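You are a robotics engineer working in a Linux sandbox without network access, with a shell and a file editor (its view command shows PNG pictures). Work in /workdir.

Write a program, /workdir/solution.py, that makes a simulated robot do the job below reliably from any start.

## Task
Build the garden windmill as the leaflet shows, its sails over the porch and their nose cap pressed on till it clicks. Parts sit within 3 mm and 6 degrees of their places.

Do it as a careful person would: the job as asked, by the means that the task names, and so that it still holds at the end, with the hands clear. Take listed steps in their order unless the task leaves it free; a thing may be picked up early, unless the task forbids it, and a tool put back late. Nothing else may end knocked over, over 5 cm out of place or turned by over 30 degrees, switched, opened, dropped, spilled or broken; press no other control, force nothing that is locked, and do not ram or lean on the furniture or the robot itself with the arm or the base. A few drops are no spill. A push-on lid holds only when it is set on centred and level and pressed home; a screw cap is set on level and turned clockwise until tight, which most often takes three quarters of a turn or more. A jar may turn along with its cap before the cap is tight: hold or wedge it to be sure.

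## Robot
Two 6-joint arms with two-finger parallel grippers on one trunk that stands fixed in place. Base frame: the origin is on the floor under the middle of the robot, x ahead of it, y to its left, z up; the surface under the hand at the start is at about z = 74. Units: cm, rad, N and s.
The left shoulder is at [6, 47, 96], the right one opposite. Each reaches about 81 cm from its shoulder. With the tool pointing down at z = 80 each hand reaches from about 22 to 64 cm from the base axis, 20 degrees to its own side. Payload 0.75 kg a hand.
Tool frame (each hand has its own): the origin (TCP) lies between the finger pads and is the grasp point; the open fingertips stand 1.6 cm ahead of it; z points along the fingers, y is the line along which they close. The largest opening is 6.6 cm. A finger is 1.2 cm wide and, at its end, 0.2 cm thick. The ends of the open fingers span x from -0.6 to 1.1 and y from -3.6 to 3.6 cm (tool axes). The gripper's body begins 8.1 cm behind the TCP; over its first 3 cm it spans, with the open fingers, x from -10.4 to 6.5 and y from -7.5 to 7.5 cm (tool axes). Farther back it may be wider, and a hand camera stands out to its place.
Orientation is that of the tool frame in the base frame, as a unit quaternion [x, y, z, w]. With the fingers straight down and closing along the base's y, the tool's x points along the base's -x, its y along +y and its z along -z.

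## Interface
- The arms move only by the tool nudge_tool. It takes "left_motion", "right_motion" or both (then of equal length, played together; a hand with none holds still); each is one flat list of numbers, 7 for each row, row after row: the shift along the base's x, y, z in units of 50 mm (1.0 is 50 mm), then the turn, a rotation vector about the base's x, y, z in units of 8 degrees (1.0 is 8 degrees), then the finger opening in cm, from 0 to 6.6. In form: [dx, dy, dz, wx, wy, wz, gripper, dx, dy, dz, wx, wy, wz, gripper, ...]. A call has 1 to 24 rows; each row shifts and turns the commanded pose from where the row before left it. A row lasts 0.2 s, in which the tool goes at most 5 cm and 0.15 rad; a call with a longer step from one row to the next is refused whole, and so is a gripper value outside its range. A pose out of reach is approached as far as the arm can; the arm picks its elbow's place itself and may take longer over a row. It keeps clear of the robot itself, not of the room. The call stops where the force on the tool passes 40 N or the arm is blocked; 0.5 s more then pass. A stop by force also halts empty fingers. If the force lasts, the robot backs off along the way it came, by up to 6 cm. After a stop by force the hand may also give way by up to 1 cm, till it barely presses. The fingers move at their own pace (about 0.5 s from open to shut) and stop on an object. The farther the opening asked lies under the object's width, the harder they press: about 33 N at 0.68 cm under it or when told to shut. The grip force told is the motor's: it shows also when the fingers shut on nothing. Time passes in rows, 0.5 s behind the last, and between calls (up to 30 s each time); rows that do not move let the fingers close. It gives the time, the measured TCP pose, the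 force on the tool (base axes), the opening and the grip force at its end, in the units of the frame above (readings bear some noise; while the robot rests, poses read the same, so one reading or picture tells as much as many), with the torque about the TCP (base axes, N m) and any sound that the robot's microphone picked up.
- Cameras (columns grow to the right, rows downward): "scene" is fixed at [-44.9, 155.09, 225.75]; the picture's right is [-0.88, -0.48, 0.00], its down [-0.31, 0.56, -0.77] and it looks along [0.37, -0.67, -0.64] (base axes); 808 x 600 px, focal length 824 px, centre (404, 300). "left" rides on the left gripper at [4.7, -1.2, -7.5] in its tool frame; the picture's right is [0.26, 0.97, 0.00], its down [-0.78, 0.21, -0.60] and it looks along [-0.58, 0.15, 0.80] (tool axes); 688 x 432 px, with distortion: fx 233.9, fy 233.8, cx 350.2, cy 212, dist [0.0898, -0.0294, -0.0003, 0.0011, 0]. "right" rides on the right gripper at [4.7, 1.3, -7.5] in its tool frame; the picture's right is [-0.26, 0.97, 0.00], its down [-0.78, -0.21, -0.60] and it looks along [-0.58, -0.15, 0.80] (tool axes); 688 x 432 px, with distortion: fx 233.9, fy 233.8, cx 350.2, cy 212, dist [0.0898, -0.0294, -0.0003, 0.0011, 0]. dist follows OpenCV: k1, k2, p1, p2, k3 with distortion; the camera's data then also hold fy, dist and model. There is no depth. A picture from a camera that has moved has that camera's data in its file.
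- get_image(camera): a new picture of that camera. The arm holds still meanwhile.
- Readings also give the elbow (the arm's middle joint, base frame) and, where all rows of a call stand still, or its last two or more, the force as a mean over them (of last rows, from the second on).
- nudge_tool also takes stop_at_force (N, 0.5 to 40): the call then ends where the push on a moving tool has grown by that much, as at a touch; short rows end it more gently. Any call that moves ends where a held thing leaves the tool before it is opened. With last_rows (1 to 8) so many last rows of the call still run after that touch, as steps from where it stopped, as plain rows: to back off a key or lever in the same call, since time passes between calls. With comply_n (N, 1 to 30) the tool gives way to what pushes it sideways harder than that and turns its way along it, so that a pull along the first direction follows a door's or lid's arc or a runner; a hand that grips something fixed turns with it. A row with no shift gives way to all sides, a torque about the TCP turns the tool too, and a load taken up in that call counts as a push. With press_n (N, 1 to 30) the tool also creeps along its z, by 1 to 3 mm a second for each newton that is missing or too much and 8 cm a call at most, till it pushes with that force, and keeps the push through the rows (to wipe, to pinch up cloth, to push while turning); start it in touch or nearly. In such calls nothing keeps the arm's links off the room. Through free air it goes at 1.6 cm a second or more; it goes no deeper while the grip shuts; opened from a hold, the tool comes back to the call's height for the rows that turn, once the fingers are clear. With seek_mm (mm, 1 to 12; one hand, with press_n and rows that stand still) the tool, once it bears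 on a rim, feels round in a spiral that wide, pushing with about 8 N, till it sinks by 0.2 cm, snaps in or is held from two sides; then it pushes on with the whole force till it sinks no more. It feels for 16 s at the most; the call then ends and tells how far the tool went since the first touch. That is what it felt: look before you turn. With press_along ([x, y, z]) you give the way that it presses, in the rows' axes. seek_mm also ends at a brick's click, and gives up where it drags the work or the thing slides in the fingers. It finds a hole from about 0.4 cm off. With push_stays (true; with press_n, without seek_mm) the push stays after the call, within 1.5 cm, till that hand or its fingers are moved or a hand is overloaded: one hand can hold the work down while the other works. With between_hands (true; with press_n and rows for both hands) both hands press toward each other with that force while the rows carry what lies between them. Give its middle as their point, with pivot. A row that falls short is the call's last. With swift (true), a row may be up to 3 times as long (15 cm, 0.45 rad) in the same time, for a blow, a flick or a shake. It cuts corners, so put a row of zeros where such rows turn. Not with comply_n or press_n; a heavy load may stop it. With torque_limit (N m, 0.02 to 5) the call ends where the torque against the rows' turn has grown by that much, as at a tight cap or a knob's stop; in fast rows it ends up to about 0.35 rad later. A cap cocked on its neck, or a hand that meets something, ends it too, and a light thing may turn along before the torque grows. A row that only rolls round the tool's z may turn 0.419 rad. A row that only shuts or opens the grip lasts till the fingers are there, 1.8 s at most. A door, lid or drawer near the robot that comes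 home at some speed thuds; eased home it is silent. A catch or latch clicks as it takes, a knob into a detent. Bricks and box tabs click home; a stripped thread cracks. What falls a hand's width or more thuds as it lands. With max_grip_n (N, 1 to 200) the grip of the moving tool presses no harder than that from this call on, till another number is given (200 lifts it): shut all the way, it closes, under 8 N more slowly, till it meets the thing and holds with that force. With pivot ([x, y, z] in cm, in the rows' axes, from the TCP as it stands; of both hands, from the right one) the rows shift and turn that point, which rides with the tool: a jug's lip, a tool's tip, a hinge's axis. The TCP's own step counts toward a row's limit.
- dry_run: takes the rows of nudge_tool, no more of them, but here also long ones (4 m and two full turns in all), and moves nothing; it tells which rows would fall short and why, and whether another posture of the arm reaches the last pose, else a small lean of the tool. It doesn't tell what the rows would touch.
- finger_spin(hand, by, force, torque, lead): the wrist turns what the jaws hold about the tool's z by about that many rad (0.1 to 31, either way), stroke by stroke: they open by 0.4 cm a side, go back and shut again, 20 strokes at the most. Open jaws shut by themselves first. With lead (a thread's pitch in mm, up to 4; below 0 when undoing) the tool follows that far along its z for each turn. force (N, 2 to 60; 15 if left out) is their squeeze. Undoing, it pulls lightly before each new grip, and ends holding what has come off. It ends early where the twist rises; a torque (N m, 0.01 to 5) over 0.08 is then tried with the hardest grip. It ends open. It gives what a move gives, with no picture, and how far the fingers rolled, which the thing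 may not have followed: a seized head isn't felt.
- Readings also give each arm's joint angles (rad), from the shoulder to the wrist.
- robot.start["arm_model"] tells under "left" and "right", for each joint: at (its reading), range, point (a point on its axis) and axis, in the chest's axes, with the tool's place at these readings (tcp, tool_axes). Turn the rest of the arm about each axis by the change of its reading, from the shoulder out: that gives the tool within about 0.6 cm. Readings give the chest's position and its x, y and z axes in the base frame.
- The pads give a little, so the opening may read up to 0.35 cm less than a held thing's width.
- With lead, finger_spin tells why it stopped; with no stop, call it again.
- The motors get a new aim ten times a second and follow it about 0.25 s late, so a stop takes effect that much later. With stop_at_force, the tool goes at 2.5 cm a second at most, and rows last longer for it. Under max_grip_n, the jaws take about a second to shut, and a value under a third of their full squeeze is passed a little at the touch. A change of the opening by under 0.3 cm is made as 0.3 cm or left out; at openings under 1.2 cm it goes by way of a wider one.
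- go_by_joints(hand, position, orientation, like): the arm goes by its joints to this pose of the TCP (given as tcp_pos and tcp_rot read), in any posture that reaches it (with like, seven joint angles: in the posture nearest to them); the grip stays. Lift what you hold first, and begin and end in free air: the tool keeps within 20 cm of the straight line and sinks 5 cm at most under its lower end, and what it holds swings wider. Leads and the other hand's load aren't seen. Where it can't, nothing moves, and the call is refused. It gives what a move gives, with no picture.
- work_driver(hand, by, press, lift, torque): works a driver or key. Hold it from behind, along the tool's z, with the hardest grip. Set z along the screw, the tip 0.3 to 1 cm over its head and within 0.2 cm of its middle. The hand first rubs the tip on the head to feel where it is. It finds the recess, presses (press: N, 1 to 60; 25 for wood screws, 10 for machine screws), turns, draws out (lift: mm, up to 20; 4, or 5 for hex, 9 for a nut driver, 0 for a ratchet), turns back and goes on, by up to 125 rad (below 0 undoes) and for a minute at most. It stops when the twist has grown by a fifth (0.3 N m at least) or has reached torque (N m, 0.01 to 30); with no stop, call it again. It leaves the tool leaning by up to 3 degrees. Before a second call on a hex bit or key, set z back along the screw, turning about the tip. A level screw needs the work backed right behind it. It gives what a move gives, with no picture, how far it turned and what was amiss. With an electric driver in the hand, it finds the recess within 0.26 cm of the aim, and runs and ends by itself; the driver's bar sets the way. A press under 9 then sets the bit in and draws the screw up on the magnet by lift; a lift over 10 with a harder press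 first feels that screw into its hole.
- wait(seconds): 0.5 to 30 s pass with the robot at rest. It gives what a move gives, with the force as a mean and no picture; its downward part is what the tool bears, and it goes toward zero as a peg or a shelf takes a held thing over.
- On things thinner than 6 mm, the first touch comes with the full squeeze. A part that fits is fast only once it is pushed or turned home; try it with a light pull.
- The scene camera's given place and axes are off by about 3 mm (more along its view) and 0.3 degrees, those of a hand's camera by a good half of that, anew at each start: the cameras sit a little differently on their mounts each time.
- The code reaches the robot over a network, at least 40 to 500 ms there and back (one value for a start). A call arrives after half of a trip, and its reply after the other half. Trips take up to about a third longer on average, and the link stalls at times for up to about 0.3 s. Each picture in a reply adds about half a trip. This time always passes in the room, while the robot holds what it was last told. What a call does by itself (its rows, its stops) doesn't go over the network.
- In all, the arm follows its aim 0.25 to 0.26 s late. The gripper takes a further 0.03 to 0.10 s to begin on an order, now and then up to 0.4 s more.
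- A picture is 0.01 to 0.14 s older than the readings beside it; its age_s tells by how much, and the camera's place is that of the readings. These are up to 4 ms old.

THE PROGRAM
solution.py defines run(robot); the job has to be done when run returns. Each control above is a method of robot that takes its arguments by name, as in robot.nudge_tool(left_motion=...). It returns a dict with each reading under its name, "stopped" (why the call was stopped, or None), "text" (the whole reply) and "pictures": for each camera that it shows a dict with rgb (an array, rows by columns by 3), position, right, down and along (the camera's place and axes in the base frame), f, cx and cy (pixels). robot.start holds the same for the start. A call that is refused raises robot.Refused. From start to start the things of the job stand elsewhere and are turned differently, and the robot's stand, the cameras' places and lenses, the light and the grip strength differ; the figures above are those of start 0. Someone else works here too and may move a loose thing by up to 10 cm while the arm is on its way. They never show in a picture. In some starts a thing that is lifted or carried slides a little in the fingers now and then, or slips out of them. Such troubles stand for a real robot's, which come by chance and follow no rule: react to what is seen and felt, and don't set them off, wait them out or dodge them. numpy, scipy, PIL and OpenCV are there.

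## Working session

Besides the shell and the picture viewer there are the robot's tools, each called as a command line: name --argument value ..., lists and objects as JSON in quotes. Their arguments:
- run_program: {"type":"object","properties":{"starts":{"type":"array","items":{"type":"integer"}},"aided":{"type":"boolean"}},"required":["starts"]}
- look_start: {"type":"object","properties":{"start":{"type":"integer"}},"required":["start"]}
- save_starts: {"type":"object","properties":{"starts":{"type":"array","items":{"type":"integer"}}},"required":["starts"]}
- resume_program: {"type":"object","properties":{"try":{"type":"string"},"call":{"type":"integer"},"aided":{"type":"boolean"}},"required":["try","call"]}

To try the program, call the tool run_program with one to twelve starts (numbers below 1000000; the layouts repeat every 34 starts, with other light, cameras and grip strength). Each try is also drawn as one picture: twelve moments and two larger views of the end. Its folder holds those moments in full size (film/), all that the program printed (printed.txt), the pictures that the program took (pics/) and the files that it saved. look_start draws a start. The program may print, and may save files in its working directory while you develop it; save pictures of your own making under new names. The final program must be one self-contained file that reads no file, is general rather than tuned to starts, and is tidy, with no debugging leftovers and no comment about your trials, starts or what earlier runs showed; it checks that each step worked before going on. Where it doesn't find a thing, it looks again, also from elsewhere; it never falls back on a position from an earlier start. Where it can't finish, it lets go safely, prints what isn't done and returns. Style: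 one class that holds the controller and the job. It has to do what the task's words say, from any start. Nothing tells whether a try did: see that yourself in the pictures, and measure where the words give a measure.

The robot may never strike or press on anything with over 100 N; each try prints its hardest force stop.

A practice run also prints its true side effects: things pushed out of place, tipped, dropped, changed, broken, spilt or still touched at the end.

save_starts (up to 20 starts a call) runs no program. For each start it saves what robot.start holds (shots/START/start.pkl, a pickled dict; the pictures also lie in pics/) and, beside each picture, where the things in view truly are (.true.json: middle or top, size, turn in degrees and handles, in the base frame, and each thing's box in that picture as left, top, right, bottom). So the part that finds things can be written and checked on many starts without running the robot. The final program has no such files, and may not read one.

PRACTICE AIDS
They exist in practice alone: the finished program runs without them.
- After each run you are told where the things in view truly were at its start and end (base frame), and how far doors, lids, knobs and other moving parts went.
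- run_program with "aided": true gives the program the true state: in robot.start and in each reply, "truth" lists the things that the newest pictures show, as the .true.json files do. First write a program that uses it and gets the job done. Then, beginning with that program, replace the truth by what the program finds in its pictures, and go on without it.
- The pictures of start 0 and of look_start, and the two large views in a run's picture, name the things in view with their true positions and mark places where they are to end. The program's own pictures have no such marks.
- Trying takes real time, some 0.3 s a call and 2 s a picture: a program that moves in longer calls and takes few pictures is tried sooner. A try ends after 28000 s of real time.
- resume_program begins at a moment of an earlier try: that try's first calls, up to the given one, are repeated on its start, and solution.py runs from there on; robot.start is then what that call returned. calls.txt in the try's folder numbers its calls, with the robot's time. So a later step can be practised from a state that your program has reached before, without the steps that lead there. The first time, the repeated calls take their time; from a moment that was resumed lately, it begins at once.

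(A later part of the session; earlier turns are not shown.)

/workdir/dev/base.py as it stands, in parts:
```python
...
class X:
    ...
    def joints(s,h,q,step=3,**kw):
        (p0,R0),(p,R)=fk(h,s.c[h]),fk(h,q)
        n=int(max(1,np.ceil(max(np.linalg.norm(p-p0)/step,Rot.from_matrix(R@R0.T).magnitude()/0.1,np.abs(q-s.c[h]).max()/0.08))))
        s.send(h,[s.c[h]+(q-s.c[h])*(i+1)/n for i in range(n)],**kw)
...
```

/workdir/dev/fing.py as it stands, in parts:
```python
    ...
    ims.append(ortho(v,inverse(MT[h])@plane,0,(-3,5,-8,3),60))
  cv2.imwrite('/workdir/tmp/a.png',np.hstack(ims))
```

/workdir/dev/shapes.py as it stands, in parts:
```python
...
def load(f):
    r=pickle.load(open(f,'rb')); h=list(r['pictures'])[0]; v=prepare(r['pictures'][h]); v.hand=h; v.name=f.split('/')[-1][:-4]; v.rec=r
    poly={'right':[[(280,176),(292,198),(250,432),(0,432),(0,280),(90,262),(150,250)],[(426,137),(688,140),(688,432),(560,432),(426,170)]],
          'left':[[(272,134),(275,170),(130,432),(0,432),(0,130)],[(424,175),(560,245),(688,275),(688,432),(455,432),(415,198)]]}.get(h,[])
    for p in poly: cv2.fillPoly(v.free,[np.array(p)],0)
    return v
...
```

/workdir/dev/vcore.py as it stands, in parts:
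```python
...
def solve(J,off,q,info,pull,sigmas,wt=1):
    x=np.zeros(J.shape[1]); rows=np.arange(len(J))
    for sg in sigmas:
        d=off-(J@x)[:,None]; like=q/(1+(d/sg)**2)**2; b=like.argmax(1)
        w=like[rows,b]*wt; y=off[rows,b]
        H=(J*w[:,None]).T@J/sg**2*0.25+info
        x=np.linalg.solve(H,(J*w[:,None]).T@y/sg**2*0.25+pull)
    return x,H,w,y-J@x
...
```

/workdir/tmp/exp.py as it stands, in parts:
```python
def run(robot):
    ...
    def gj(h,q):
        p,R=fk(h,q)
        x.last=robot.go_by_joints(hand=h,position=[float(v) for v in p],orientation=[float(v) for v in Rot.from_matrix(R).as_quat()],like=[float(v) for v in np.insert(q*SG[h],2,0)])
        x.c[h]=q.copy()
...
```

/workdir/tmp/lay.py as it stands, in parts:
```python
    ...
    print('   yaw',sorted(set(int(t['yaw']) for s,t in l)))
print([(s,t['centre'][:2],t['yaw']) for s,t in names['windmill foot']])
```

```bash
cd /workdir
cat > src/a_geom.py <<'E'
"""Builds the garden windmill with two arms, guided by the hand cameras.

Every part has a solid model. Its edges are fitted to the pictures, and one Kalman filter turns
the fits into the places of all parts and the true geometry of both arms. Grasps and paths are
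planned on the same models. Lengths are in cm, angles in rad, poses are 4 x 4 matrices.
"""
from types import SimpleNamespace as Bag

import cv2
import numpy as np
from numpy.linalg import inv
from scipy.spatial import ConvexHull
from scipy.spatial.transform import Rotation

DEG = np.pi / 180
X, Y, Z = range(3)
UP = np.array([0.0, 0.0, 1.0])
TABLE = 74.0
HANDS = ("left", "right")


# ---------------------------------------------------------------- poses

def move(x=0.0, y=0.0, z=0.0):
    pose = np.zeros(np.broadcast(x, y, z).shape + (4, 4)) + np.eye(4)
    pose[..., X, 3], pose[..., Y, 3], pose[..., Z, 3] = x, y, z
    return pose


def spin(axis, angle):
    pose = np.zeros(np.shape(angle) + (4, 4)) + np.eye(4)
    a, b = (axis + 1) % 3, (axis + 2) % 3
    pose[..., a, a] = pose[..., b, b] = np.cos(angle)
    pose[..., b, a] = np.sin(angle)
    pose[..., a, b] = -pose[..., b, a]
    return pose


def upright(x, y, z, yaw):
    return move(x, y, z) @ spin(Z, yaw)


def shifted(pose, by):
    return move(*np.moveaxis(np.asarray(by), -1, 0)) @ pose


def apply(pose, points):
    return np.asarray(points) @ np.swapaxes(pose[..., :3, :3], -1, -2) + pose[..., None, :3, 3]


def place_of(pose):
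    return pose[..., :3, 3]


def yaw_of(pose):
    return np.arctan2(pose[..., Y, X], pose[..., X, X])


def twist(step):
    """The pose of a shift and a rotation vector."""
    pose = move(step[..., X], step[..., Y], step[..., Z])
    pose[..., :3, :3] = Rotation.from_rotvec(step[..., 3:]).as_matrix()
    return pose


def untwist(pose):
    return np.concatenate([place_of(pose), Rotation.from_matrix(pose[..., :3, :3]).as_rotvec()], -1)


def adjoint(pose):
    """Carries a small twist from the pose's own axes into the axes that the pose is given in."""
    axes, (x, y, z) = pose[:3, :3], place_of(pose)
    out = np.zeros((6, 6))
    out[:3, :3] = out[3:, 3:] = axes
    out[:3, 3:] = np.array([[0, -z, y], [z, 0, -x], [-y, x, 0]]) @ axes
    return out


def wrap(angle, period=2 * np.pi):
    return (angle + period / 2) % period - period / 2


def length(vector):
    return np.sqrt(np.square(vector).sum(-1))


def unit(vector):
    return vector / (length(vector)[..., None] + 1e-12)


E
cat > src/b_models.py <<'E'
# ---------------------------------------------------------------- solid models

PAINTS = dict(
    table=(215, 175, 112), green=(78, 122, 88), brick=(205, 108, 80), slab=(170, 160, 145),
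    white=(250, 240, 222), pale=(242, 200, 130), thatch=(172, 138, 82), tar=(84, 78, 70),
    red=(225, 72, 56), cream=(245, 228, 178), yellow=(245, 200, 58), rack=(150, 105, 60),
    block=(182, 132, 78), iron=(66, 60, 54), plank=(208, 162, 98), door=(50, 88, 58), hole=(20, 18, 15))


def box(x0, x1, y0, y1, z0, z1):
    return np.array([(x, y, z) for x in (x0, x1) for y in (y0, y1) for z in (z0, z1)], float)


def post(width, depth, z0, z1):
    return box(-width / 2, width / 2, -depth / 2, depth / 2, z0, z1)


def lathe(sides, *rings):
    """Corners of a solid with a regular section; each ring is a width across flats and a height."""
    angles = (np.arange(sides) + 0.5) * 2 * np.pi / sides
    scale = 0.5 / np.cos(np.pi / sides)
    return np.array([(w * scale * np.cos(a), w * scale * np.sin(a), z) for w, z in rings for a in angles])


def prism(outline, y0, y1):
    return np.array([(x, y, z) for y in (y0, y1) for x, z in outline], float)


def around(times, shapes):
    return [(apply(spin(Z, k * 2 * np.pi / times), corners), paint)
            for k in range(times) for corners, paint in shapes]


def mirrored(shapes):
    return [(corners * (side, 1, 1), paint) for side in (1, -1) for corners, paint in shapes]


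def solid_set(shapes, spacing):
    """Face planes and points along the edges of a union of convex, painted solids."""
    planes, points, tangents = [], [], []
    for corners, _ in shapes:
        faces = ConvexHull(corners).equations
        faces = faces[np.unique(faces.round(4) + 0.0, axis=0, return_index=True)[1]]
        on_face = (np.abs(corners @ faces[:, :3].T + faces[:, 3]) < 1e-3).astype(int)
        planes.append(faces)
        for a, b in corners[np.argwhere(np.triu(on_face @ on_face.T, 1) >= 2)]:
            count = max(1, round(length(b - a) / spacing))
            points += [a + (b - a) * (k + 0.5) / count for k in range(count)]
            tangents += [unit(b - a)] * count
    counts = [len(faces) for faces in planes]
    corners = np.vstack([corners for corners, _ in shapes])
    solids = Bag(shapes=shapes, planes=np.vstack(planes), first=np.cumsum([0] + counts[:-1]),
                 owner=np.repeat(np.arange(len(shapes)), counts), corners=corners,
                 low=corners.min(0), high=corners.max(0),
                 paints=np.array([PAINTS[paint] for _, paint in shapes], float))
    outside = distance_to(solids, np.array(points)) > -1e-3
    solids.points, solids.tangents = np.array(points)[outside], np.array(tangents)[outside]
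    return solids


def distance_to(solids, points):
    """A lower bound of each point's distance from the solids; below zero inside."""
    heights = points @ solids.planes[:, :3].T + solids.planes[:, 3]
    return np.maximum.reduceat(heights, solids.first, axis=1).min(1)


def model(shapes, key, turns=1, bulk=None, grips=()):
    """A thing: its looks, the paint that gives it away, its symmetry, its bulk and where to hold it."""
    thing = solid_set(shapes, 0.16)
    thing.key, thing.turns, thing.grips, thing.templates = key, turns, grips, {}
    thing.bulk = solid_set([(corners, key) for corners in bulk] if bulk else shapes, 1.2)
    thing.radius = length(thing.corners[:, :2]).max()
    return thing


def grip(across, width, depth, tilts, at=(0, 0)):
    """Jaws closing at these headings, fingertips down to this height, the tool leaning by these angles."""
    return [Bag(across=a * DEG, width=width, depth=depth, tilt=t * DEG, at=at) for a in across for t in tilts]


BY_X, BY_Y = (90, 270), (0, 180)
LEANS = (0, 10, -10, 20, -20, 30, -30, 40, -40, 50, -50, 60, -60)


def pegged(shapes, height, key, turns, bulk=None):
    peg = post(3, 3, height, height + 1.4)
    return model(shapes + [(peg, "pale")], key, turns, bulk and bulk + [peg],
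                 grip(BY_X + BY_Y, 3.0, height + 0.3, LEANS))


def foot_model():
    frame = mirrored([(box(1.37, 1.7, -6.75, -4.7, 1.2, 1.8), "white")])
    frame.append((box(-1.7, 1.7, -7.08, -6.75, 1.2, 1.8), "white"))
    return pegged([(post(15, 15, 0, 1.2), "slab"), (lathe(8, (9.6, 1.2), (9.6, 5.8)), "brick")] + frame,
                  5.8, "brick", 1)


def porch_model():
    return model([(post(2.6, 1.8, 0, 3.2), "white"), (prism([(-1.3, 3.2), (1.3, 3.2), (0, 3.9)], -0.9, 0.9), "red"),
                  (box(-0.75, 0.75, -0.93, -0.8, 0.64, 2.9), "door")], "red", grips=grip(BY_X, 2.6, 2.0, LEANS))


def deck_model():
    slant = np.tan(np.pi / 8)
    walls = [[(side * r * slant, -r, 0) for side in (1, -1) for r in radii] for radii in ((7.1, 7.4), (8.0, 8.3))]
    end = np.array([(2.75, -7.4, 0), (2.75, -8.0, 0)])
    walls.append(np.vstack([end, apply(spin(Z, np.pi / 4), end * (-1, 1, 1)), [(8 * slant, -8, 0)]]))
    rim = around(8, [(np.vstack([wall + 0.9 * UP, wall + 1.5 * UP]), "green") for wall in walls])
    plinth = lathe(8, (9.2, 0.9), (9.2, 1.8))
    return pegged([(lathe(8, (16.6, 0), (16.6, 0.9)), "plank"), (plinth, "white")] + rim, 1.8, "white", 4,
                  [lathe(8, (16.6, 0), (16.6, 1.5)), plinth])


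def railing_model():
    balusters = [(post(0.38, 0.36, 1.05, 2.65) + (0.82 * k, 0, 0), "white") for k in range(-3, 4)]
    return model([(post(5.4, 0.5, 0, 1.05), "white"), (post(5.4, 0.5, 2.65, 3.2), "white")] + balusters,
                 "white", 2, [post(5.4, 0.5, 0, 3.2)],
                 grip(BY_Y, 0.5, 2.7, LEANS[:9]) + grip(BY_X, 5.4, 2.6, LEANS[:9]))


def storey_model(width, height, window_width, window_height):
    body = lathe(8, (width, 0), (width - 1.2, height))
    window = np.array([(x, 0.6 * z / height - width / 2 - y, z) for x, y, z in
                       post(window_width, 0.12, -window_height / 2, window_height / 2) + 0.475 * height * UP])
    return pegged([(body, "thatch")] + around(4, [(window, "white")]), height, "pale", 4, [body])


def floor_model():
    base = post(5.8, 7.8, 0, 1.8)
    cheeks = [box(0.5, 1.85, -2.07, 2.92, 1.8, 2.6), box(1.1, 1.85, -2.94, -2.07, 1.8, 2.6),
              box(0.5, 1.85, -3.4, -2.94, 1.8, 2.6)]
    return model([(base, "green"), (box(-1.85, 1.85, 2.92, 3.4, 1.8, 2.6), "pale")]
                 + mirrored([(cheek, "pale") for cheek in cheeks]), "green", 1, [base, post(3.7, 6.8, 1.8, 2.6)],
                 grip(BY_X, 3.7, 1.98, LEANS))


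def shaft_model():
    pieces = [post(0.8, 1.6, 0, 7.6), post(2, 1.6, 5.0, 5.7), post(0.74, 1.18, 7.6, 8.8),
              post(0.55, 0.87, 8.8, 10.0), lathe(10, (0.46, 10.0), (0.46, 10.7), (0.25, 10.9))]
    return model([(piece, "iron") for piece in pieces], "iron", 2,
                 grips=grip(BY_X, 0.8, 6.6, (40, -40, 50, -50, 60, -60, 70, -70, 80, -80)))


def roof_model():
    def arch(inset):
        return [((2.9 - inset) * np.cos(a), 1.2 + (2.9 - inset) * np.sin(a)) for a in np.linspace(0, np.pi, 13)]

    body = prism([(-2.9, 0), (2.9, 0)] + arch(0), -3.9, 3.9)
    gable = [(prism(arch(0.3), -3.93, -3.8), "pale")] + mirrored([(box(0.45, 1.9, -3.93, -3.8, 0, 1.2), "pale")])
    holes = [(box(-0.45, 0.45, -3.94, -3.8, 1.2, 1.7), "hole"),
             (prism([(-0.35, 3), (0.35, 3), (-0.35, 4.07), (0.35, 4.07), (0, 4.12)], -0.35, 0.35), "hole")]
    return model([(body, "tar")] + gable + holes, "tar", 1, [body], grip(BY_X, 5.8, 0.5, LEANS))


def sails_model(cloth, hole_x, hole_y):
    arm = [(box(hole_x / 2, 1.4, -1.4, 1.4, 0, 1.2), "green"),
           (box(-hole_x / 2, hole_x / 2, hole_y / 2, 1.4, 0, 1.2), "green"),
           (box(1.4, 11.6, -0.3, 0.3, 0, 0.55), "green"), (box(3.2, 11.6, -3.4, -0.3, 0.1, 0.35), cloth)]
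    bulk = [post(2.8, 2.8, 0, 1.2), post(23.2, 0.6, 0, 0.55)] + [corners for corners, _ in around(2, arm[3:])]
    return model(around(2, arm), cloth, 2, bulk, grip(BY_Y, 2.8, 0.25, LEANS[:11]))


def finial_model():
    ball = lathe(10, (0.6, 2.6), (1.05, 2.9), (1.2, 3.2), (1.0, 3.55), (0.35, 3.8))
    return model([(lathe(8, (0.5, 0), (0.5, 1.05)), "red"), (lathe(12, (1.36, 1.05), (1.36, 2.5)), "red"),
                  (ball, "red")], "red", 24, [lathe(8, (1.4, 0), (1.4, 3.8))],
                 grip(range(0, 360, 15), 1.4, 1.45, LEANS[:11]))


def nose_model():
    return model([(lathe(16, (2, 0), (2, 1.55), (1.3, 1.95), (0.3, 2.2)), "yellow")], "yellow", 24,
                 [lathe(8, (2, 0), (2, 2.2))], grip(range(0, 360, 15), 2.0, 0.5, LEANS[:11]))


RACK_PLACES = [move(x, 3.4 * row - 5.1, 1.0) for row in range(4) for x in (-3.5, 3.5)]
RACK = [(post(14, 12.4, 0, 1.0), "rack")] + [(box(-6.75, 6.75, y + 0.31 * side, y + 0.67 * side, 1.0, 1.7), "rack")
                                             for y in (-5.1, -1.7, 1.7, 5.1) for side in (1, -1)]
BLOCK = [(post(6, 5, 0, 3.2), "block"), (box(-3, 3, -7.5, -2.5, 0, 2), "block"),
         (box(-0.35, 0.35, -5.85, -5.15, 1.9, 2.01), "hole")]
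BOARD = apply(spin(X, -30 * DEG), post(42, 0.1, 0, 29.7))
MODELS = dict(
    foot=foot_model(), porch=porch_model(), deck=deck_model(), railing=railing_model(),
    large=storey_model(9.2, 4.4, 1.37, 1.55), medium=storey_model(8.0, 4.2, 1.21, 1.33),
    small=storey_model(6.8, 4.0, 1.06, 1.11), floor=floor_model(), shaft=shaft_model(), roof=roof_model(),
    cream=sails_model("cream", 0.85, 1.27), red=sails_model("red", 0.96, 0.66),
    finial=finial_model(), nose=nose_model(), rack=model(RACK, "rack", 2, [post(14, 12.4, 0, 1.7)]),
    block=model(BLOCK, "block"),
    leaflet=model([(BOARD, "white")], "white", 1, [np.vstack([BOARD, BOARD * (1, 1, 0)])]))
MODELS["full rack"] = model(RACK + [(apply(at, post(5.4, 0.5, 0, 3.2)), "white") for at in RACK_PLACES], "white", 2)
MODELS["full block"] = model(BLOCK + [(corners + 0.6 * UP, paint) for corners, paint in MODELS["shaft"].shapes], "iron")


E
cat > src/c_arm.py <<'E'
# ---------------------------------------------------------------- the arm

SHOULDERS = dict(left=move(6, 47, 96), right=move(6, -47, 96))
JOINT_SIGNS = dict(left=np.array([-1, 1, 1, -1, 1, -1]), right=np.ones(6))
JOINT_AXES = (Z, Y, Y, Z, Y, Z)
LINKS = (move(), move(), move(5.955, 0, 30), move(z=30), move(), move(z=19.97))
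JOINT_LOW = np.array([-2.0, -0.9, 0.45, -2.95, 0.28, -2.95])
JOINT_HIGH = np.array([2.0, 1.2, 2.75, 2.95, 2.0, 2.95])
PAD = move(0.4, 0, 1.25)
WIDEST = 6.6


def joint_frames(joints):
    """The frame behind each joint, from the shoulder; the last is the tool's."""
    frames = [np.eye(4)]
    for j in range(6):
        frames.append(frames[-1] @ LINKS[j] @ spin(JOINT_AXES[j], joints[..., j]))
    return frames[1:]


def solve_joints(pose):
    """Joint angles for tool poses given from the shoulder; out of reach, the arm comes out straight."""
    x, y, z = np.moveaxis(place_of(pose) - 19.97 * pose[..., :3, Z], -1, 0)
    upper, crook = np.hypot(5.955, 30), np.arctan2(5.955, 30)
    bend = np.arccos(np.clip((x * x + y * y + z * z - upper ** 2 - 900) / (60 * upper), -1, 1))
    waist = np.arctan2(y, x)
    lift = np.arctan2(np.hypot(x, y), z) - np.arctan2(30 * np.sin(bend), upper + 30 * np.cos(bend)) - crook
    wrist = spin(Y, -lift - bend - crook) @ spin(Z, -waist) @ pose
    return np.stack([waist, lift, bend + crook, np.arctan2(wrist[..., Y, Z], wrist[..., X, Z]),
                     np.arccos(np.clip(wrist[..., Z, Z], -1, 1)), np.arctan2(wrist[..., Z, Y], -wrist[..., Z, X])], -1)


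def joint_room(joints):
    """How far the joint nearest to an end of its working range is from it."""
    return np.minimum(joints - JOINT_LOW, JOINT_HIGH - joints).min(-1)


def joint_play(joints):
    """How far gravity draws each joint from its aim, and how far friction lets it rest to either side."""
    frames = joint_frames(joints)
    elbow, wrist = place_of(frames[2]), place_of(frames[3])
    hand = place_of(frames[5] @ move(-1.5, 0, -10.5)) - wrist
    weight = 0.081 * elbow + 0.119 * wrist + 0.074 * hand
    shoulder, roll, pitch = ((np.cross(lever, -UP) * frames[j][..., :3, JOINT_AXES[j]]).sum(-1)
                             for j, lever in ((1, weight), (3, 0.074 * hand), (4, 0.074 * hand)))
    sag = np.stack(np.broadcast_arrays(0, 3 + 2.95 * shoulder, 6.5, 9 * roll, 6 * pitch, 0), -1)
    play = np.stack(np.broadcast_arrays(3.2, 10.3 + 1.5 * shoulder, 8.5, 4, 4, 4), -1)
    return sag / 1000, play / 1000


FINGER = np.array([(x, 0.11 * (1.4 - z) + outer * thickness, z) for outer in (0, 1) for x, z, thickness in (
    (-0.1, 1.55, 0.25), (0.92, 1.55, 0.25), (2.3, -5.2, 2.1), (-2.6, -5.2, 2.1))])
KNUCKLE = prism([(1.9, -3.6), (2.8, -4.8), (2.8, -5.5), (2.2, -7.3), (-2.2, -7.3), (-2.7, -5.3)], 0.65, 3.0)
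FINGER_POINTS = np.vstack([FINGER, solid_set([(FINGER, "iron")], 0.7).points, KNUCKLE])
HAND_BALLS = np.array(
    [(0, y, -9.9, 2.0) for y in (-5.8, -3, 0, 3, 5.8)] + [(5.0, y, -8.6, 1.7) for y in (-1.2, 1.2)]
    + [(3, 0, -10.5, 2.2), (-4.5, 0, -12.5, 2.6)] + [(-8, y, z, 2.7) for y in (-1, 1) for z in (-10.6, -13)]
    + [(0, 0, z, 3.6) for z in (-13, -16.5, -20)])
FOREARM_BALLS = np.array([(0, 0, z, 3.6) for z in np.arange(-30, 0, 4.3)])


def jaw_points(points, opening):
    return np.vstack([(points + (0, opening / 2, 0)) * (1, side, 1) for side in (1, -1)])


def hand_balls(opening):
    """Centres and radii of balls that stand for the gripper, in the tool's axes."""
    fingers = jaw_points(FINGER_POINTS, opening)
    return np.vstack([np.c_[fingers, np.zeros(len(fingers))], HAND_BALLS])


E
cat > src/d_vision.py <<'E'
# ---------------------------------------------------------------- pictures

SIGHTS = np.array([(np.sin(lean) * np.cos(a), np.sin(lean) * np.sin(a), np.cos(lean))
                   for lean, count in ((0, 1), (22 * DEG, 8), (42 * DEG, 12), (60 * DEG, 16))
                   for a in np.arange(count) * 2 * np.pi / count])


def tones(rgb):
    """Brightness and two colour differences, scaled for finding edges."""
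    r, g, b = rgb[..., 0], rgb[..., 1], rgb[..., 2]
    total = r + g + b + 60
    return np.stack([total / 520, 3.5 * (r - g) / total, 1.6 * (r + g - 2 * b) / total], -1)


def project(view, points):
    return points[..., :2] / np.maximum(points[..., 2:], 1e-3) * view.f + view.centre


def rays_of(view, pixels):
    return np.c_[(pixels - view.centre) / view.f, np.ones(len(pixels))]


def on_level(view, pixels, height):
    """Where the rays through these pixels meet a level plane."""
    rays, eye = rays_of(view, pixels) @ view.pose[:3, :3].T, place_of(view.pose)
    return eye + rays * ((height - eye[Z]) / np.minimum(rays[:, Z], -1e-3))[:, None]


def on_table(points):
    return (points[..., X] > 19) & (points[..., X] < 88) & (np.abs(points[..., Y]) < 68)


def lookup(image, pixels):
    flat = np.clip(pixels, -9, 9999).astype(np.float32).reshape(len(pixels), -1, 2)
    return cv2.remap(image, flat, None, cv2.INTER_LINEAR).reshape(pixels.shape[:-1] + image.shape[2:])


def blank_out(view, mask, corners, margin):
    """Strikes a convex solid, given in the camera's axes, from a mask."""
    front, back = corners[corners[:, Z] >= 0.3], corners[corners[:, Z] < 0.3][:, None]
    if len(front):
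        cut = back + (front - back) * ((0.3 - back[..., Z]) / (front[:, Z] - back[..., Z]))[..., None]
        hull = cv2.convexHull(project(view, np.vstack([front, cut.reshape(-1, 3)])).round().astype(np.int32))
        cv2.fillConvexPoly(mask, hull, 0)
        cv2.polylines(mask, [hull], True, 0, 2 * margin + 1)


def camera_pose(picture):
    pose = move(*picture["position"])
    pose[:3, :3] = Rotation.from_matrix(np.array([picture[k] for k in ("right", "down", "along")]).T).as_matrix()
    return pose


def develop(picture):
    """A picture without lens distortion, with its tones and its light as judged by the table top."""
    f, centre = picture["f"], np.array([picture["cx"], picture["cy"]])
    lens, ideal = (np.array([[f, 0, centre[0]], [0, fy, centre[1]], [0, 0, 1]]) for fy in (picture.get("fy", f), f))
    rgb = cv2.undistort(picture["rgb"], lens, np.array(picture.get("dist", np.zeros(5))), None, ideal)
    free = np.pad(np.ones(np.subtract(rgb.shape[:2], 8), np.uint8), 4)
    view = Bag(rgb=rgb, f=f, centre=centre, pose=camera_pose(picture), free=free, light=np.ones(3),
               tone=tones(cv2.GaussianBlur(rgb.astype(np.float32), (0, 0), 0.6)))
    pixels = np.argwhere(free[::8, ::8])[:, ::-1] * 8
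    wood = rgb[pixels[:, 1], pixels[:, 0]].astype(float)
    wood = wood[on_table(on_level(view, pixels, TABLE)) & (wood[:, 0] > 90) & (wood[:, 1] > 1.1 * wood[:, 2])]
    if len(wood) > 30:
        view.light = np.percentile(wood, 55, axis=0) / PAINTS["table"]
    return view


def cast(bodies, rays):
    """Depth, paint, normal and body number where each ray first meets a (solids, pose) of the list."""
    hit = Bag(depth=np.full(len(rays), np.inf), paint=np.zeros((len(rays), 3)) + PAINTS["table"],
              normal=np.zeros((len(rays), 3)), body=np.full(len(rays), -1))
    for number, (solids, pose) in enumerate(bodies):
        eye, along = place_of(inv(pose)), rays @ pose[:3, :3] + 1e-12
        a, b = (solids.low - eye) / along, (solids.high - eye) / along
        near = np.flatnonzero(np.minimum(a, b).max(1).clip(0) < np.minimum(np.maximum(a, b).min(1), hit.depth))
        if not len(near):
            continue
        slope = solids.planes[:, :3] @ along[near].T + 1e-12
        reach = -(solids.planes[:, :3] @ eye + solids.planes[:, 3])[:, None] / slope
        entries = np.where(slope < 0, reach, -np.inf)
        entry = np.maximum.reduceat(entries, solids.first)
        leave = np.minimum.reduceat(np.where(slope > 0, reach, np.inf), solids.first)
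        entry[(entry >= leave) | (entry <= 0)] = np.inf
        solid, depth = entry.argmin(0), entry.min(0)
        face = ((entries == depth) & (solids.owner[:, None] == solid)).argmax(0)
        first = depth < hit.depth[near]
        near = near[first]
        hit.depth[near], hit.paint[near], hit.body[near] = depth[first], solids.paints[solid[first]], number
        hit.normal[near] = solids.planes[face[first], :3] @ pose[:3, :3].T
    return hit


def shaded(hit, up):
    """The colours of a cast under light from above, and how much each surface faces that light."""
    facing = np.where(hit.body < 0, 1, np.clip(hit.normal @ up, -0.2, 1))
    return hit.paint * (0.5 + 0.5 * facing[:, None]), facing


def likeness(view, seen, colours, facing):
    """From 0 to 1: how well the tones seen agree with these colours in the picture's light."""
    due = tones(np.minimum(colours * view.light, 255)).astype(np.float32)
    slack = (0.42 - 0.22 * facing).astype(np.float32)
    miss = (np.log((seen[..., 0] + 1e-3) / due[..., 0]) / slack) ** 2
    miss += ((seen[..., 1] - due[..., 1]) / (0.12 + 0.25 * np.abs(due[..., 1] - 0.2))) ** 2
    miss += ((seen[..., 2] - due[..., 2]) / 0.15) ** 2
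    return 1 / (1 + 0.5 * miss)


def templates(thing, rest):
    """For each line of sight, points on and around a thing that rests so, with the colours due there."""
    key = rest.round(2).tobytes()
    if key not in thing.templates:
        corners, rows, random = apply(rest, thing.corners), [], np.random.default_rng(0)
        middle = (corners.min(0) + corners.max(0)) / 2
        for sight in SIGHTS:
            eye = move(*(middle + (30 + thing.radius) * sight)) @ spin(Z, np.arctan2(sight[Y], sight[X]))
            eye = eye @ spin(Y, np.arccos(sight[Z]) + np.pi)
            flat = project(Bag(f=1, centre=0), apply(inv(eye), corners))
            step = np.sqrt(np.ptp(flat, axis=0).prod()) / 36
            halo = round(0.012 / step) + 1
            grid = np.stack(np.meshgrid(*(np.arange(low - 2 * halo * step, high + 2 * halo * step, step)
                                          for low, high in zip(flat.min(0), flat.max(0))), [1.0]), -1)
            hit = cast([(thing, inv(eye) @ rest)], grid.reshape(-1, 3))
            away, nearest = distance_transform_edt(hit.body.reshape(grid.shape[:2]) < 0, return_indices=True)
            points = apply(eye, grid.reshape(-1, 3) * hit.depth.reshape(away.shape)[tuple(nearest)].reshape(-1, 1))
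            colours, facing = shaded(hit, eye[Z, :3])
            used = np.flatnonzero((away == 0) | ((away > halo) & (away <= 2 * halo)))
            _, group, sizes = np.unique(hit.paint[used] @ (1, 1e3, 1e6) + 0.5 * (facing[used] > 0.5),
                                        return_inverse=True, return_counts=True)
            share = np.cumsum(sizes[np.sort(group)] ** -0.5)
            order = np.lexsort((random.random(len(used)), group))
            drawn = used[order[np.searchsorted(share, (np.arange(90) + 0.5) / 90 * share[-1])]]
            rows.append(np.c_[points[drawn], colours[drawn], facing[drawn],
                              (hit.paint[drawn] == PAINTS[thing.key]).all(1)])
        thing.templates[key] = np.array(rows, np.float32)
    return thing.templates[key]


def match(view, template, spots, stride=1):
    """How much a picture speaks for a thing at each (x, y, yaw); what it doesn't show counts nothing."""
    poses = inv(view.pose) @ upright(spots[:, 0], spots[:, 1], TABLE, spots[:, 2])
    toward_eye = -np.einsum("nij,ni->nj", poses[:, :3, :3], place_of(poses)) - template[0, :, :3].mean(0)
    rows = template[(toward_eye @ SIGHTS.T).argmax(1), ::stride]
    pixels = project(view, apply(poses.astype(np.float32), rows[..., :3]))
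    like = likeness(view, lookup(view.tone, pixels), rows[..., 3:6], rows[..., 6])
    return ((like - 0.4) * lookup(view.unclaimed, pixels)).mean(1) / 0.6


def search(views, thing, rest, random, allowed, keep=3):
    """The likeliest places of a thing on the table, as (score, pose), the best first."""
    template = templates(thing, rest)
    marks = template[template[..., 7] > 0]
    seeds, scores = [np.zeros((0, 3))], [np.zeros(0)]
    for view in views:
        best = marks[marks[:, 6].argsort()[len(marks) * 2 // 3]]
        like = likeness(view, view.tone[::2, ::2], best[3:6], best[6]) * view.unclaimed[::2, ::2]
        like -= likeness(view, view.tone[::2, ::2], np.array(PAINTS["table"]), np.float32(1))
        pixels = np.argwhere(like > 0.12)[:, ::-1] * 2
        pixels = pixels[allowed(on_level(view, pixels, TABLE + marks[:, Z].mean()))]
        if not len(pixels):
            continue
        _, cell, crowd = np.unique(pixels // 24 @ (1, 99), return_inverse=True, return_counts=True)
        chance = like[pixels[:, 1] // 2, pixels[:, 0] // 2].astype(float) ** 2 / np.sqrt(crowd[cell])
        count = min(8 * len(pixels), 400 + 3000 // len(views))
        pixels = pixels[random.choice(len(pixels), count, p=chance / chance.sum())]
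        mark, yaw = marks[random.integers(len(marks), size=count), None, :3], random.uniform(-np.pi, np.pi, count)
        places = on_level(view, pixels, TABLE + mark[:, 0, Z]) - apply(spin(Z, yaw), mark)[:, 0]
        seeds.append(np.c_[places[:, :2], yaw])
        scores.append(match(view, template, seeds[-1], 3))
    seeds, found = np.vstack(seeds)[np.argsort(-np.concatenate(scores))], []
    while len(seeds) and len(found) < keep:
        spot = seeds[0]
        seeds = seeds[length(seeds[:, :2] - spot[:2]) > 1.5 + 0.4 * thing.radius]
        shown = [lookup(view.unclaimed, project(view, apply(
            inv(view.pose) @ upright(spot[0], spot[1], TABLE, spot[2]), template[0, :, :3]))).mean() for view in views]
        nearest = np.argsort([-part / length(place_of(view.pose) - (*spot[:2], TABLE)) for part, view in zip(shown, views)])[:4]
        for scale in (1, 0.7, 0.5, 0.3, 0.2, 0.12, 0.07):
            spread = np.array([0.5 + 0.15 * thing.radius, 0.5 + 0.15 * thing.radius, 0.15 + 1 / thing.radius])
            tries = spot + random.normal(size=(48, 3)) * spread * scale
            tries[:8] = spot + np.outer(np.arange(8), (0, 0, np.pi / 4))
            score = sum(match(views[k], template, tries) for k in nearest) / (sum(shown[k] for k in nearest) + 0.3)
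            spot = tries[score.argmax()]
        found.append((score.max(), upright(spot[0], spot[1], TABLE, spot[2]) @ rest))
    return sorted(found, key=lambda entry: -entry[0])


def visible_edges(view, bodies):
    """The edges of the first body that should show, with the change of tone due across each."""
    thing, pose = bodies[0]
    points, tangents = apply(pose, thing.points), thing.tangents @ pose[:3, :3].T
    flat = points[:, :2] / np.maximum(points[:, 2:], 1e-3)
    along = tangents[:, :2] - flat * tangents[:, 2:]
    span = length(along) * 0.16 * view.f / np.maximum(points[:, Z], 1e-3)
    span *= (points[:, Z] > 2) & (lookup(view.free, project(view, points)) > 0)
    pitch = max(2.5, span.sum() / 900)
    used = np.flatnonzero(np.diff(np.cumsum(span) // pitch, prepend=0))
    points, flat, along = points[used], flat[used], unit(along[used])
    normals = np.c_[-along[:, 1], along[:, 0]]
    hit = cast(bodies, np.c_[np.r_[flat - 2e-4 * normals, flat + 2e-4 * normals], np.ones(2 * len(flat))])
    before, behind = np.split(tones(np.minimum(shaded(hit, view.pose[Z, :3])[0] * view.light, 270)), 2)
    shows = np.abs(np.minimum(*np.split(hit.depth, 2)) - points[:, Z]) < 0.03 + 0.002 * points[:, Z]
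    shows &= length(behind - before) > 0.1
    points, normals = points[shows], normals[shows]
    slope = np.c_[normals, -(normals * flat[shows]).sum(1)] * view.f / points[:, 2:] @ pose[:3, :3]
    return Bag(pixels=project(view, points), normals=normals, step=(behind - before)[shows],
               outer=np.minimum(*np.split(hit.body, 2))[shows] < 0, points=apply(inv(pose), points),
               motion=np.c_[slope, np.cross(apply(inv(pose), points), slope)])


def edge_strength(view, edges, reach):
    """From 0 to 1 at each half pixel across each edge: how much the picture shows that edge there."""
    offsets = np.arange(-reach - 1, reach + 1.1, 0.5)
    line = edges.pixels[:, None] + offsets[:, None] * edges.normals[:, None]
    along = edges.normals[:, None, ::-1] * (1, -1)
    profile = sum(lookup(view.tone, line + side * along) for side in (-0.7, 0.7)) / 2
    change = profile[:, 4:] - profile[:, :-4]
    size = length(change)
    agreement = np.clip((change * unit(edges.step)[:, None]).sum(-1) / (size + 1e-6), 0, 1) ** 2
    size *= np.maximum(agreement, 0.15 * edges.outer[:, None]) * lookup(view.free, line[:, 2:-2])
    return size ** 2 / (size ** 2 + (0.04 + 0.22 * length(edges.step))[:, None] ** 2), size


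def rough_fit(view, edges, spread, random):
    """The twist, drawn from this covariance, that lays most edges on edges of the picture."""
    root = np.linalg.cholesky(spread + 1e-12 * np.eye(6))
    motion = edges.motion @ root
    scatter = np.percentile(length(motion), 80)
    reach = int(min(3.5 * scatter + 2, 36))
    some = slice(None, None, len(motion) // 130 + 1)
    strength = edge_strength(view, Bag(**{key: value[some] for key, value in vars(edges).items()}), reach)[0]
    best, scale, rows = np.zeros((1, 6)), 1.3, np.arange(len(strength))
    while scale * scatter > 0.4:
        blurred = cv2.GaussianBlur(strength, (0, 1), max(0.6 * scale * scatter, 0.5))
        tries = np.vstack([best, best[random.integers(len(best), size=400)] + scale * random.normal(size=(400, 6))])
        columns = np.clip(np.rint(2 * (tries @ motion[some].T + reach)), 0, 4 * reach).astype(int)
        score = blurred[rows, columns].mean(1) * np.exp(-0.006 * np.square(tries).sum(1))
        best, scale = tries[np.argsort(-score)[:6]], 0.6 * scale
    return root @ best[0]


def fine_fit(view, edges, spread, drift):
    """Robust least squares on the edges near by, for a body that has gone `drift` from its prior.

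    Gives the further twist, what the picture alone tells of it, and the share of edges found.
    The seventh unknown is how far bright surfaces bleed over dark ones.
    """
    strength, size = edge_strength(view, edges, 3)
    a, b, c = size[:, :-2], size[:, 1:-1], size[:, 2:]
    peak = (b > a) & (b >= c)
    offsets = np.arange(-2.5, 2.6, 0.5) + 0.25 * (c - a) / np.maximum(2 * b - a - c, 1e-6) * peak
    motion = np.c_[edges.motion, np.tanh(2 * edges.step[:, 0])]
    prior = np.zeros((7, 7))
    prior[:6, :6], prior[6, 6] = inv(spread + 1e-10 * np.eye(6)), 1 / 0.15 ** 2
    step, rows = np.zeros(7), np.arange(len(motion))
    for width in (2.0, 1.4, 1.0, 0.8, 0.8):
        weights = peak * strength[:, 1:-1] / (1 + ((offsets - (motion @ step)[:, None]) / width) ** 2) ** 2
        chosen = weights.argmax(1)
        weighted = motion.T * weights[rows, chosen] * 1.5
        information, pull = weighted @ motion, weighted @ offsets[rows, chosen]
        step = np.linalg.solve(information + prior, pull - prior[:, :6] @ drift)
    share = information[:6, 6] / (information[6, 6] + prior[6, 6])
    return Bag(step=step[:6], information=information[:6, :6] - np.outer(share, information[6, :6]),
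               pull=pull[:6] - share * pull[6], weights=weights[rows, chosen], quality=weights.max(1).mean())


def fit_body(view, bodies, spread, random):
    """Fits the first body to the picture; None if too little of it shows."""
    (thing, pose), drift = bodies[0], np.zeros(6)
    edges = visible_edges(view, bodies)
    for turn in range(5):
        if len(edges.pixels) < 10:
            return None
        if turn == 0 and np.einsum("ij,jk,ik->i", edges.motion, spread, edges.motion).mean() > 1:
            step = rough_fit(view, edges, spread, random)
        else:
            fit = fine_fit(view, edges, spread, drift)
            step = fit.step
            if turn == 4 or np.abs(edges.motion @ step).max() < 1.2:
                fit.pull, fit.step, fit.edges = fit.pull + fit.information @ drift, drift + step, edges
                return fit
        drift = drift + step
        edges = visible_edges(view, [(thing, pose @ twist(drift))] + bodies[1:])


E
sed -i 's/^from scipy.spatial import ConvexHull/from scipy.ndimage import distance_transform_edt\nfrom scipy.spatial import ConvexHull/' src/a_geom.py
cat > dev/lib.py <<'E'
import os
os.environ.setdefault('OPENBLAS_NUM_THREADS','1')
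import glob,pickle,time,sys,json
exec(compile(''.join(open(f).read() for f in sorted(glob.glob('/workdir/src/*.py'))),'/workdir/tmp/all.py','exec'))
open('/workdir/tmp/all.py','w').write(''.join(open(f).read() for f in sorted(glob.glob('/workdir/src/*.py'))))
np.set_printoptions(precision=2,suppress=True,linewidth=200)
def sdir(s): return glob.glob(f'/workdir/runs/01[567]_start{s}')[0]
def sheet(ims,cols,size,name='/workdir/tmp/a.png'):
    out=[]
    for im in ims:
        s=min(size[0]/im.shape[1],size[1]/im.shape[0]); im=cv2.resize(im,None,fx=s,fy=s,interpolation=cv2.INTER_AREA)
        out.append(cv2.copyMakeBorder(im,0,max(0,size[1]-im.shape[0]),0,max(0,size[0]-im.shape[1]),0)[:size[1],:size[0]])
    while len(out)%cols: out.append(np.zeros_like(out[0]))
    cv2.imwrite(name,np.vstack([np.hstack(out[i:i+cols]) for i in range(0,len(out),cols)]))
def draw(rgb,pts,box=None,scale=2,label=''):
    """pts: list of (pixels, weights)"""
    if box is None: box=np.array([0,0,rgb.shape[1],rgb.shape[0]])
    box=np.array(box)
    im=cv2.resize(rgb[box[1]:box[3],box[0]:box[2],::-1],None,fx=scale,fy=scale,interpolation=cv2.INTER_CUBIC)
    for uv,w in pts:
        for i,p in enumerate((uv-box[:2]+.5)*scale-.5):
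            cv2.circle(im,tuple(int(round(v*16)) for v in p),16,(255,255,0) if w is None or w[i]>0.25 else (255,0,255),-1,cv2.LINE_AA,4)
    cv2.putText(im,label,(4,18),0,.6,(0,255,0),2)
    return im
TRUE={'windmill foot':'foot','porch':'porch','stage deck':'deck','white railing':'railing','large thatched storey':'large','medium thatched storey':'medium','small thatched storey':'small','green cap floor':'floor','windshaft':'shaft','cap roof':'roof','cream sail pair':'cream','red sail pair':'red','red finial':'finial','yellow nose cap':'nose','nose cap':'nose'}
E
cat > tmp/p.py <<'E'
import sys; sys.path.insert(0,'/workdir/dev')
import time; t=time.time()
from lib import *
print('import',time.time()-t)
rng=np.random.default_rng(0); ims=[]
for s,f in ((14,'right1'),(3,'right1'),(7,'left1'),(20,'right2')):
    r=pickle.load(open(f'{sdir(s)}/{f}.pkl','rb')); h=f[:-1]; v=develop(r['pictures'][h])
    q=np.delete(r['read'][h+'_joint angles'],2)*JOINT_SIGNS[h]; T=SHOULDERS[h]@joint_frames(q)[-1]
    for c in (FINGER,KNUCKLE):
        for p in np.split(jaw_points(c,6.6),2): blank_out(v,v.free,apply(inv(v.pose)@T,p),6)
    v.unclaimed=v.free; pts=[]
    print(s,v.light)
    for n in ('leaflet','foot','deck','full rack','red','cream','floor','nose'):
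        t=time.time(); c=search([v],MODELS[n],np.eye(4),rng,on_table,2); t1=time.time()
        if not c: continue
        fit=fit_body(v,[(MODELS[n],inv(v.pose)@c[0][1])],np.diag(np.square([.6,.6,.6,.05,.05,.08])),rng)
        print(n,np.array([a for a,b in c]),place_of(c[0][1]),fit and round(fit.quality,2),round(t1-t,2),round(time.time()-t1,3))
        if fit: pts.append((fit.edges.pixels,fit.weights))
    ims.append(draw((v.rgb+(1-v.free[...,None])*np.array([0,0,60])).clip(0,255).astype(np.uint8),pts))
sheet(ims,2,(1000,630))
E
python tmp/p.py
```

```text
import 0.6165366172790527
14 [0.95 0.9  0.9 ]
leaflet [0.35 0.21] [67.28  4.1  74.  ] 0.02 0.07 0.017
foot [0.26 0.12] [51.2  -2.57 74.  ] 0.44 0.09 0.011
deck [0.17 0.12] [ 42.85 -19.96  74.  ] 0.02 0.27 0.054
full rack [0.37 0.13] [41.59 17.1  74.  ] 0.39 0.13 0.018
red [0.25 0.15] [ 56.49 -31.08  74.  ] 0.45 0.08 0.009
cream [0.41 0.4 ] [ 43.88 -28.58  74.  ] 0.49 0.09 0.016
floor [0.27 0.26] [ 47.01 -27.35  74.  ] 0.04 0.11 0.011
nose [0.22 0.11] [61.35 -9.56 74.  ] 0.22 0.1 0.005
3 [0.92 0.93 0.97]
leaflet [0.34 0.26] [ 66.77 -54.83  74.  ] 0.01 0.03 0.015
foot [0.48 0.14] [ 55.63 -18.72  74.  ] 0.35 0.02 0.01
deck [0.15 0.12] [53.65 -3.94 74.  ] 0.02 0.03 0.025
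full rack [0.31 0.28] [46.9  1.9 74. ] 0.36 0.02 0.02
red [0.38 0.22] [ 54.07 -45.16  74.  ] 0.48 0.02 0.015
cream [0.48 0.17] [ 44.84 -40.9   74.  ] 0.47 0.03 0.016
floor [0.3  0.22] [ 56.14 -45.11  74.  ] 0.05 0.02 0.01
nose [0.1 0.1] [42.25 26.63 74.  ] 0.03 0.01 0.01
7 [0.95 0.97 1.08]
leaflet [0.24 0.2 ] [65.09 19.34 74.  ] 0.25 0.03 0.012
foot [0.2  0.14] [47.92  2.24 74.  ] 0.15 0.02 0.015
deck [0.24 0.23] [45.91 26.35 74.  ] 0.35 0.02 0.024
full rack [0.11 0.01] [34.38 20.93 74.  ] 0.06 0.02 0.018
red [0.38 0.32] [ 59.13 -21.65  74.  ] 0.37 0.01 0.006
cream [0.25 0.23] [68.18 27.33 74.  ] 0.11 0.02 0.012
floor [0.27 0.27] [56.17 26.41 74.  ] 0.06 0.02 0.009
nose [ 0.   -0.03] [75.   29.43 74.  ] None 0.01 0.001
20 [0.8  0.81 0.85]
leaflet [0.22 0.21] [62.98  6.77 74.  ] 0.04 0.02 0.016
foot [0.25 0.13] [46.33 -2.91 74.  ] 0.33 0.03 0.011
deck [0.12 0.11] [ 63.93 -12.39  74.  ] 0.01 0.02 0.05
full rack [0.15 0.11] [67.12 10.7  74.  ] 0.08 0.03 0.016
red [0.46 0.29] [ 62.15 -32.27  74.  ] 0.54 0.02 0.012
cream [0.37 0.15] [72.15  5.98 74.  ] 0.06 0.02 0.009
floor [0.24 0.24] [ 63.25 -36.26  74.  ] 0.06 0.02 0.011
```

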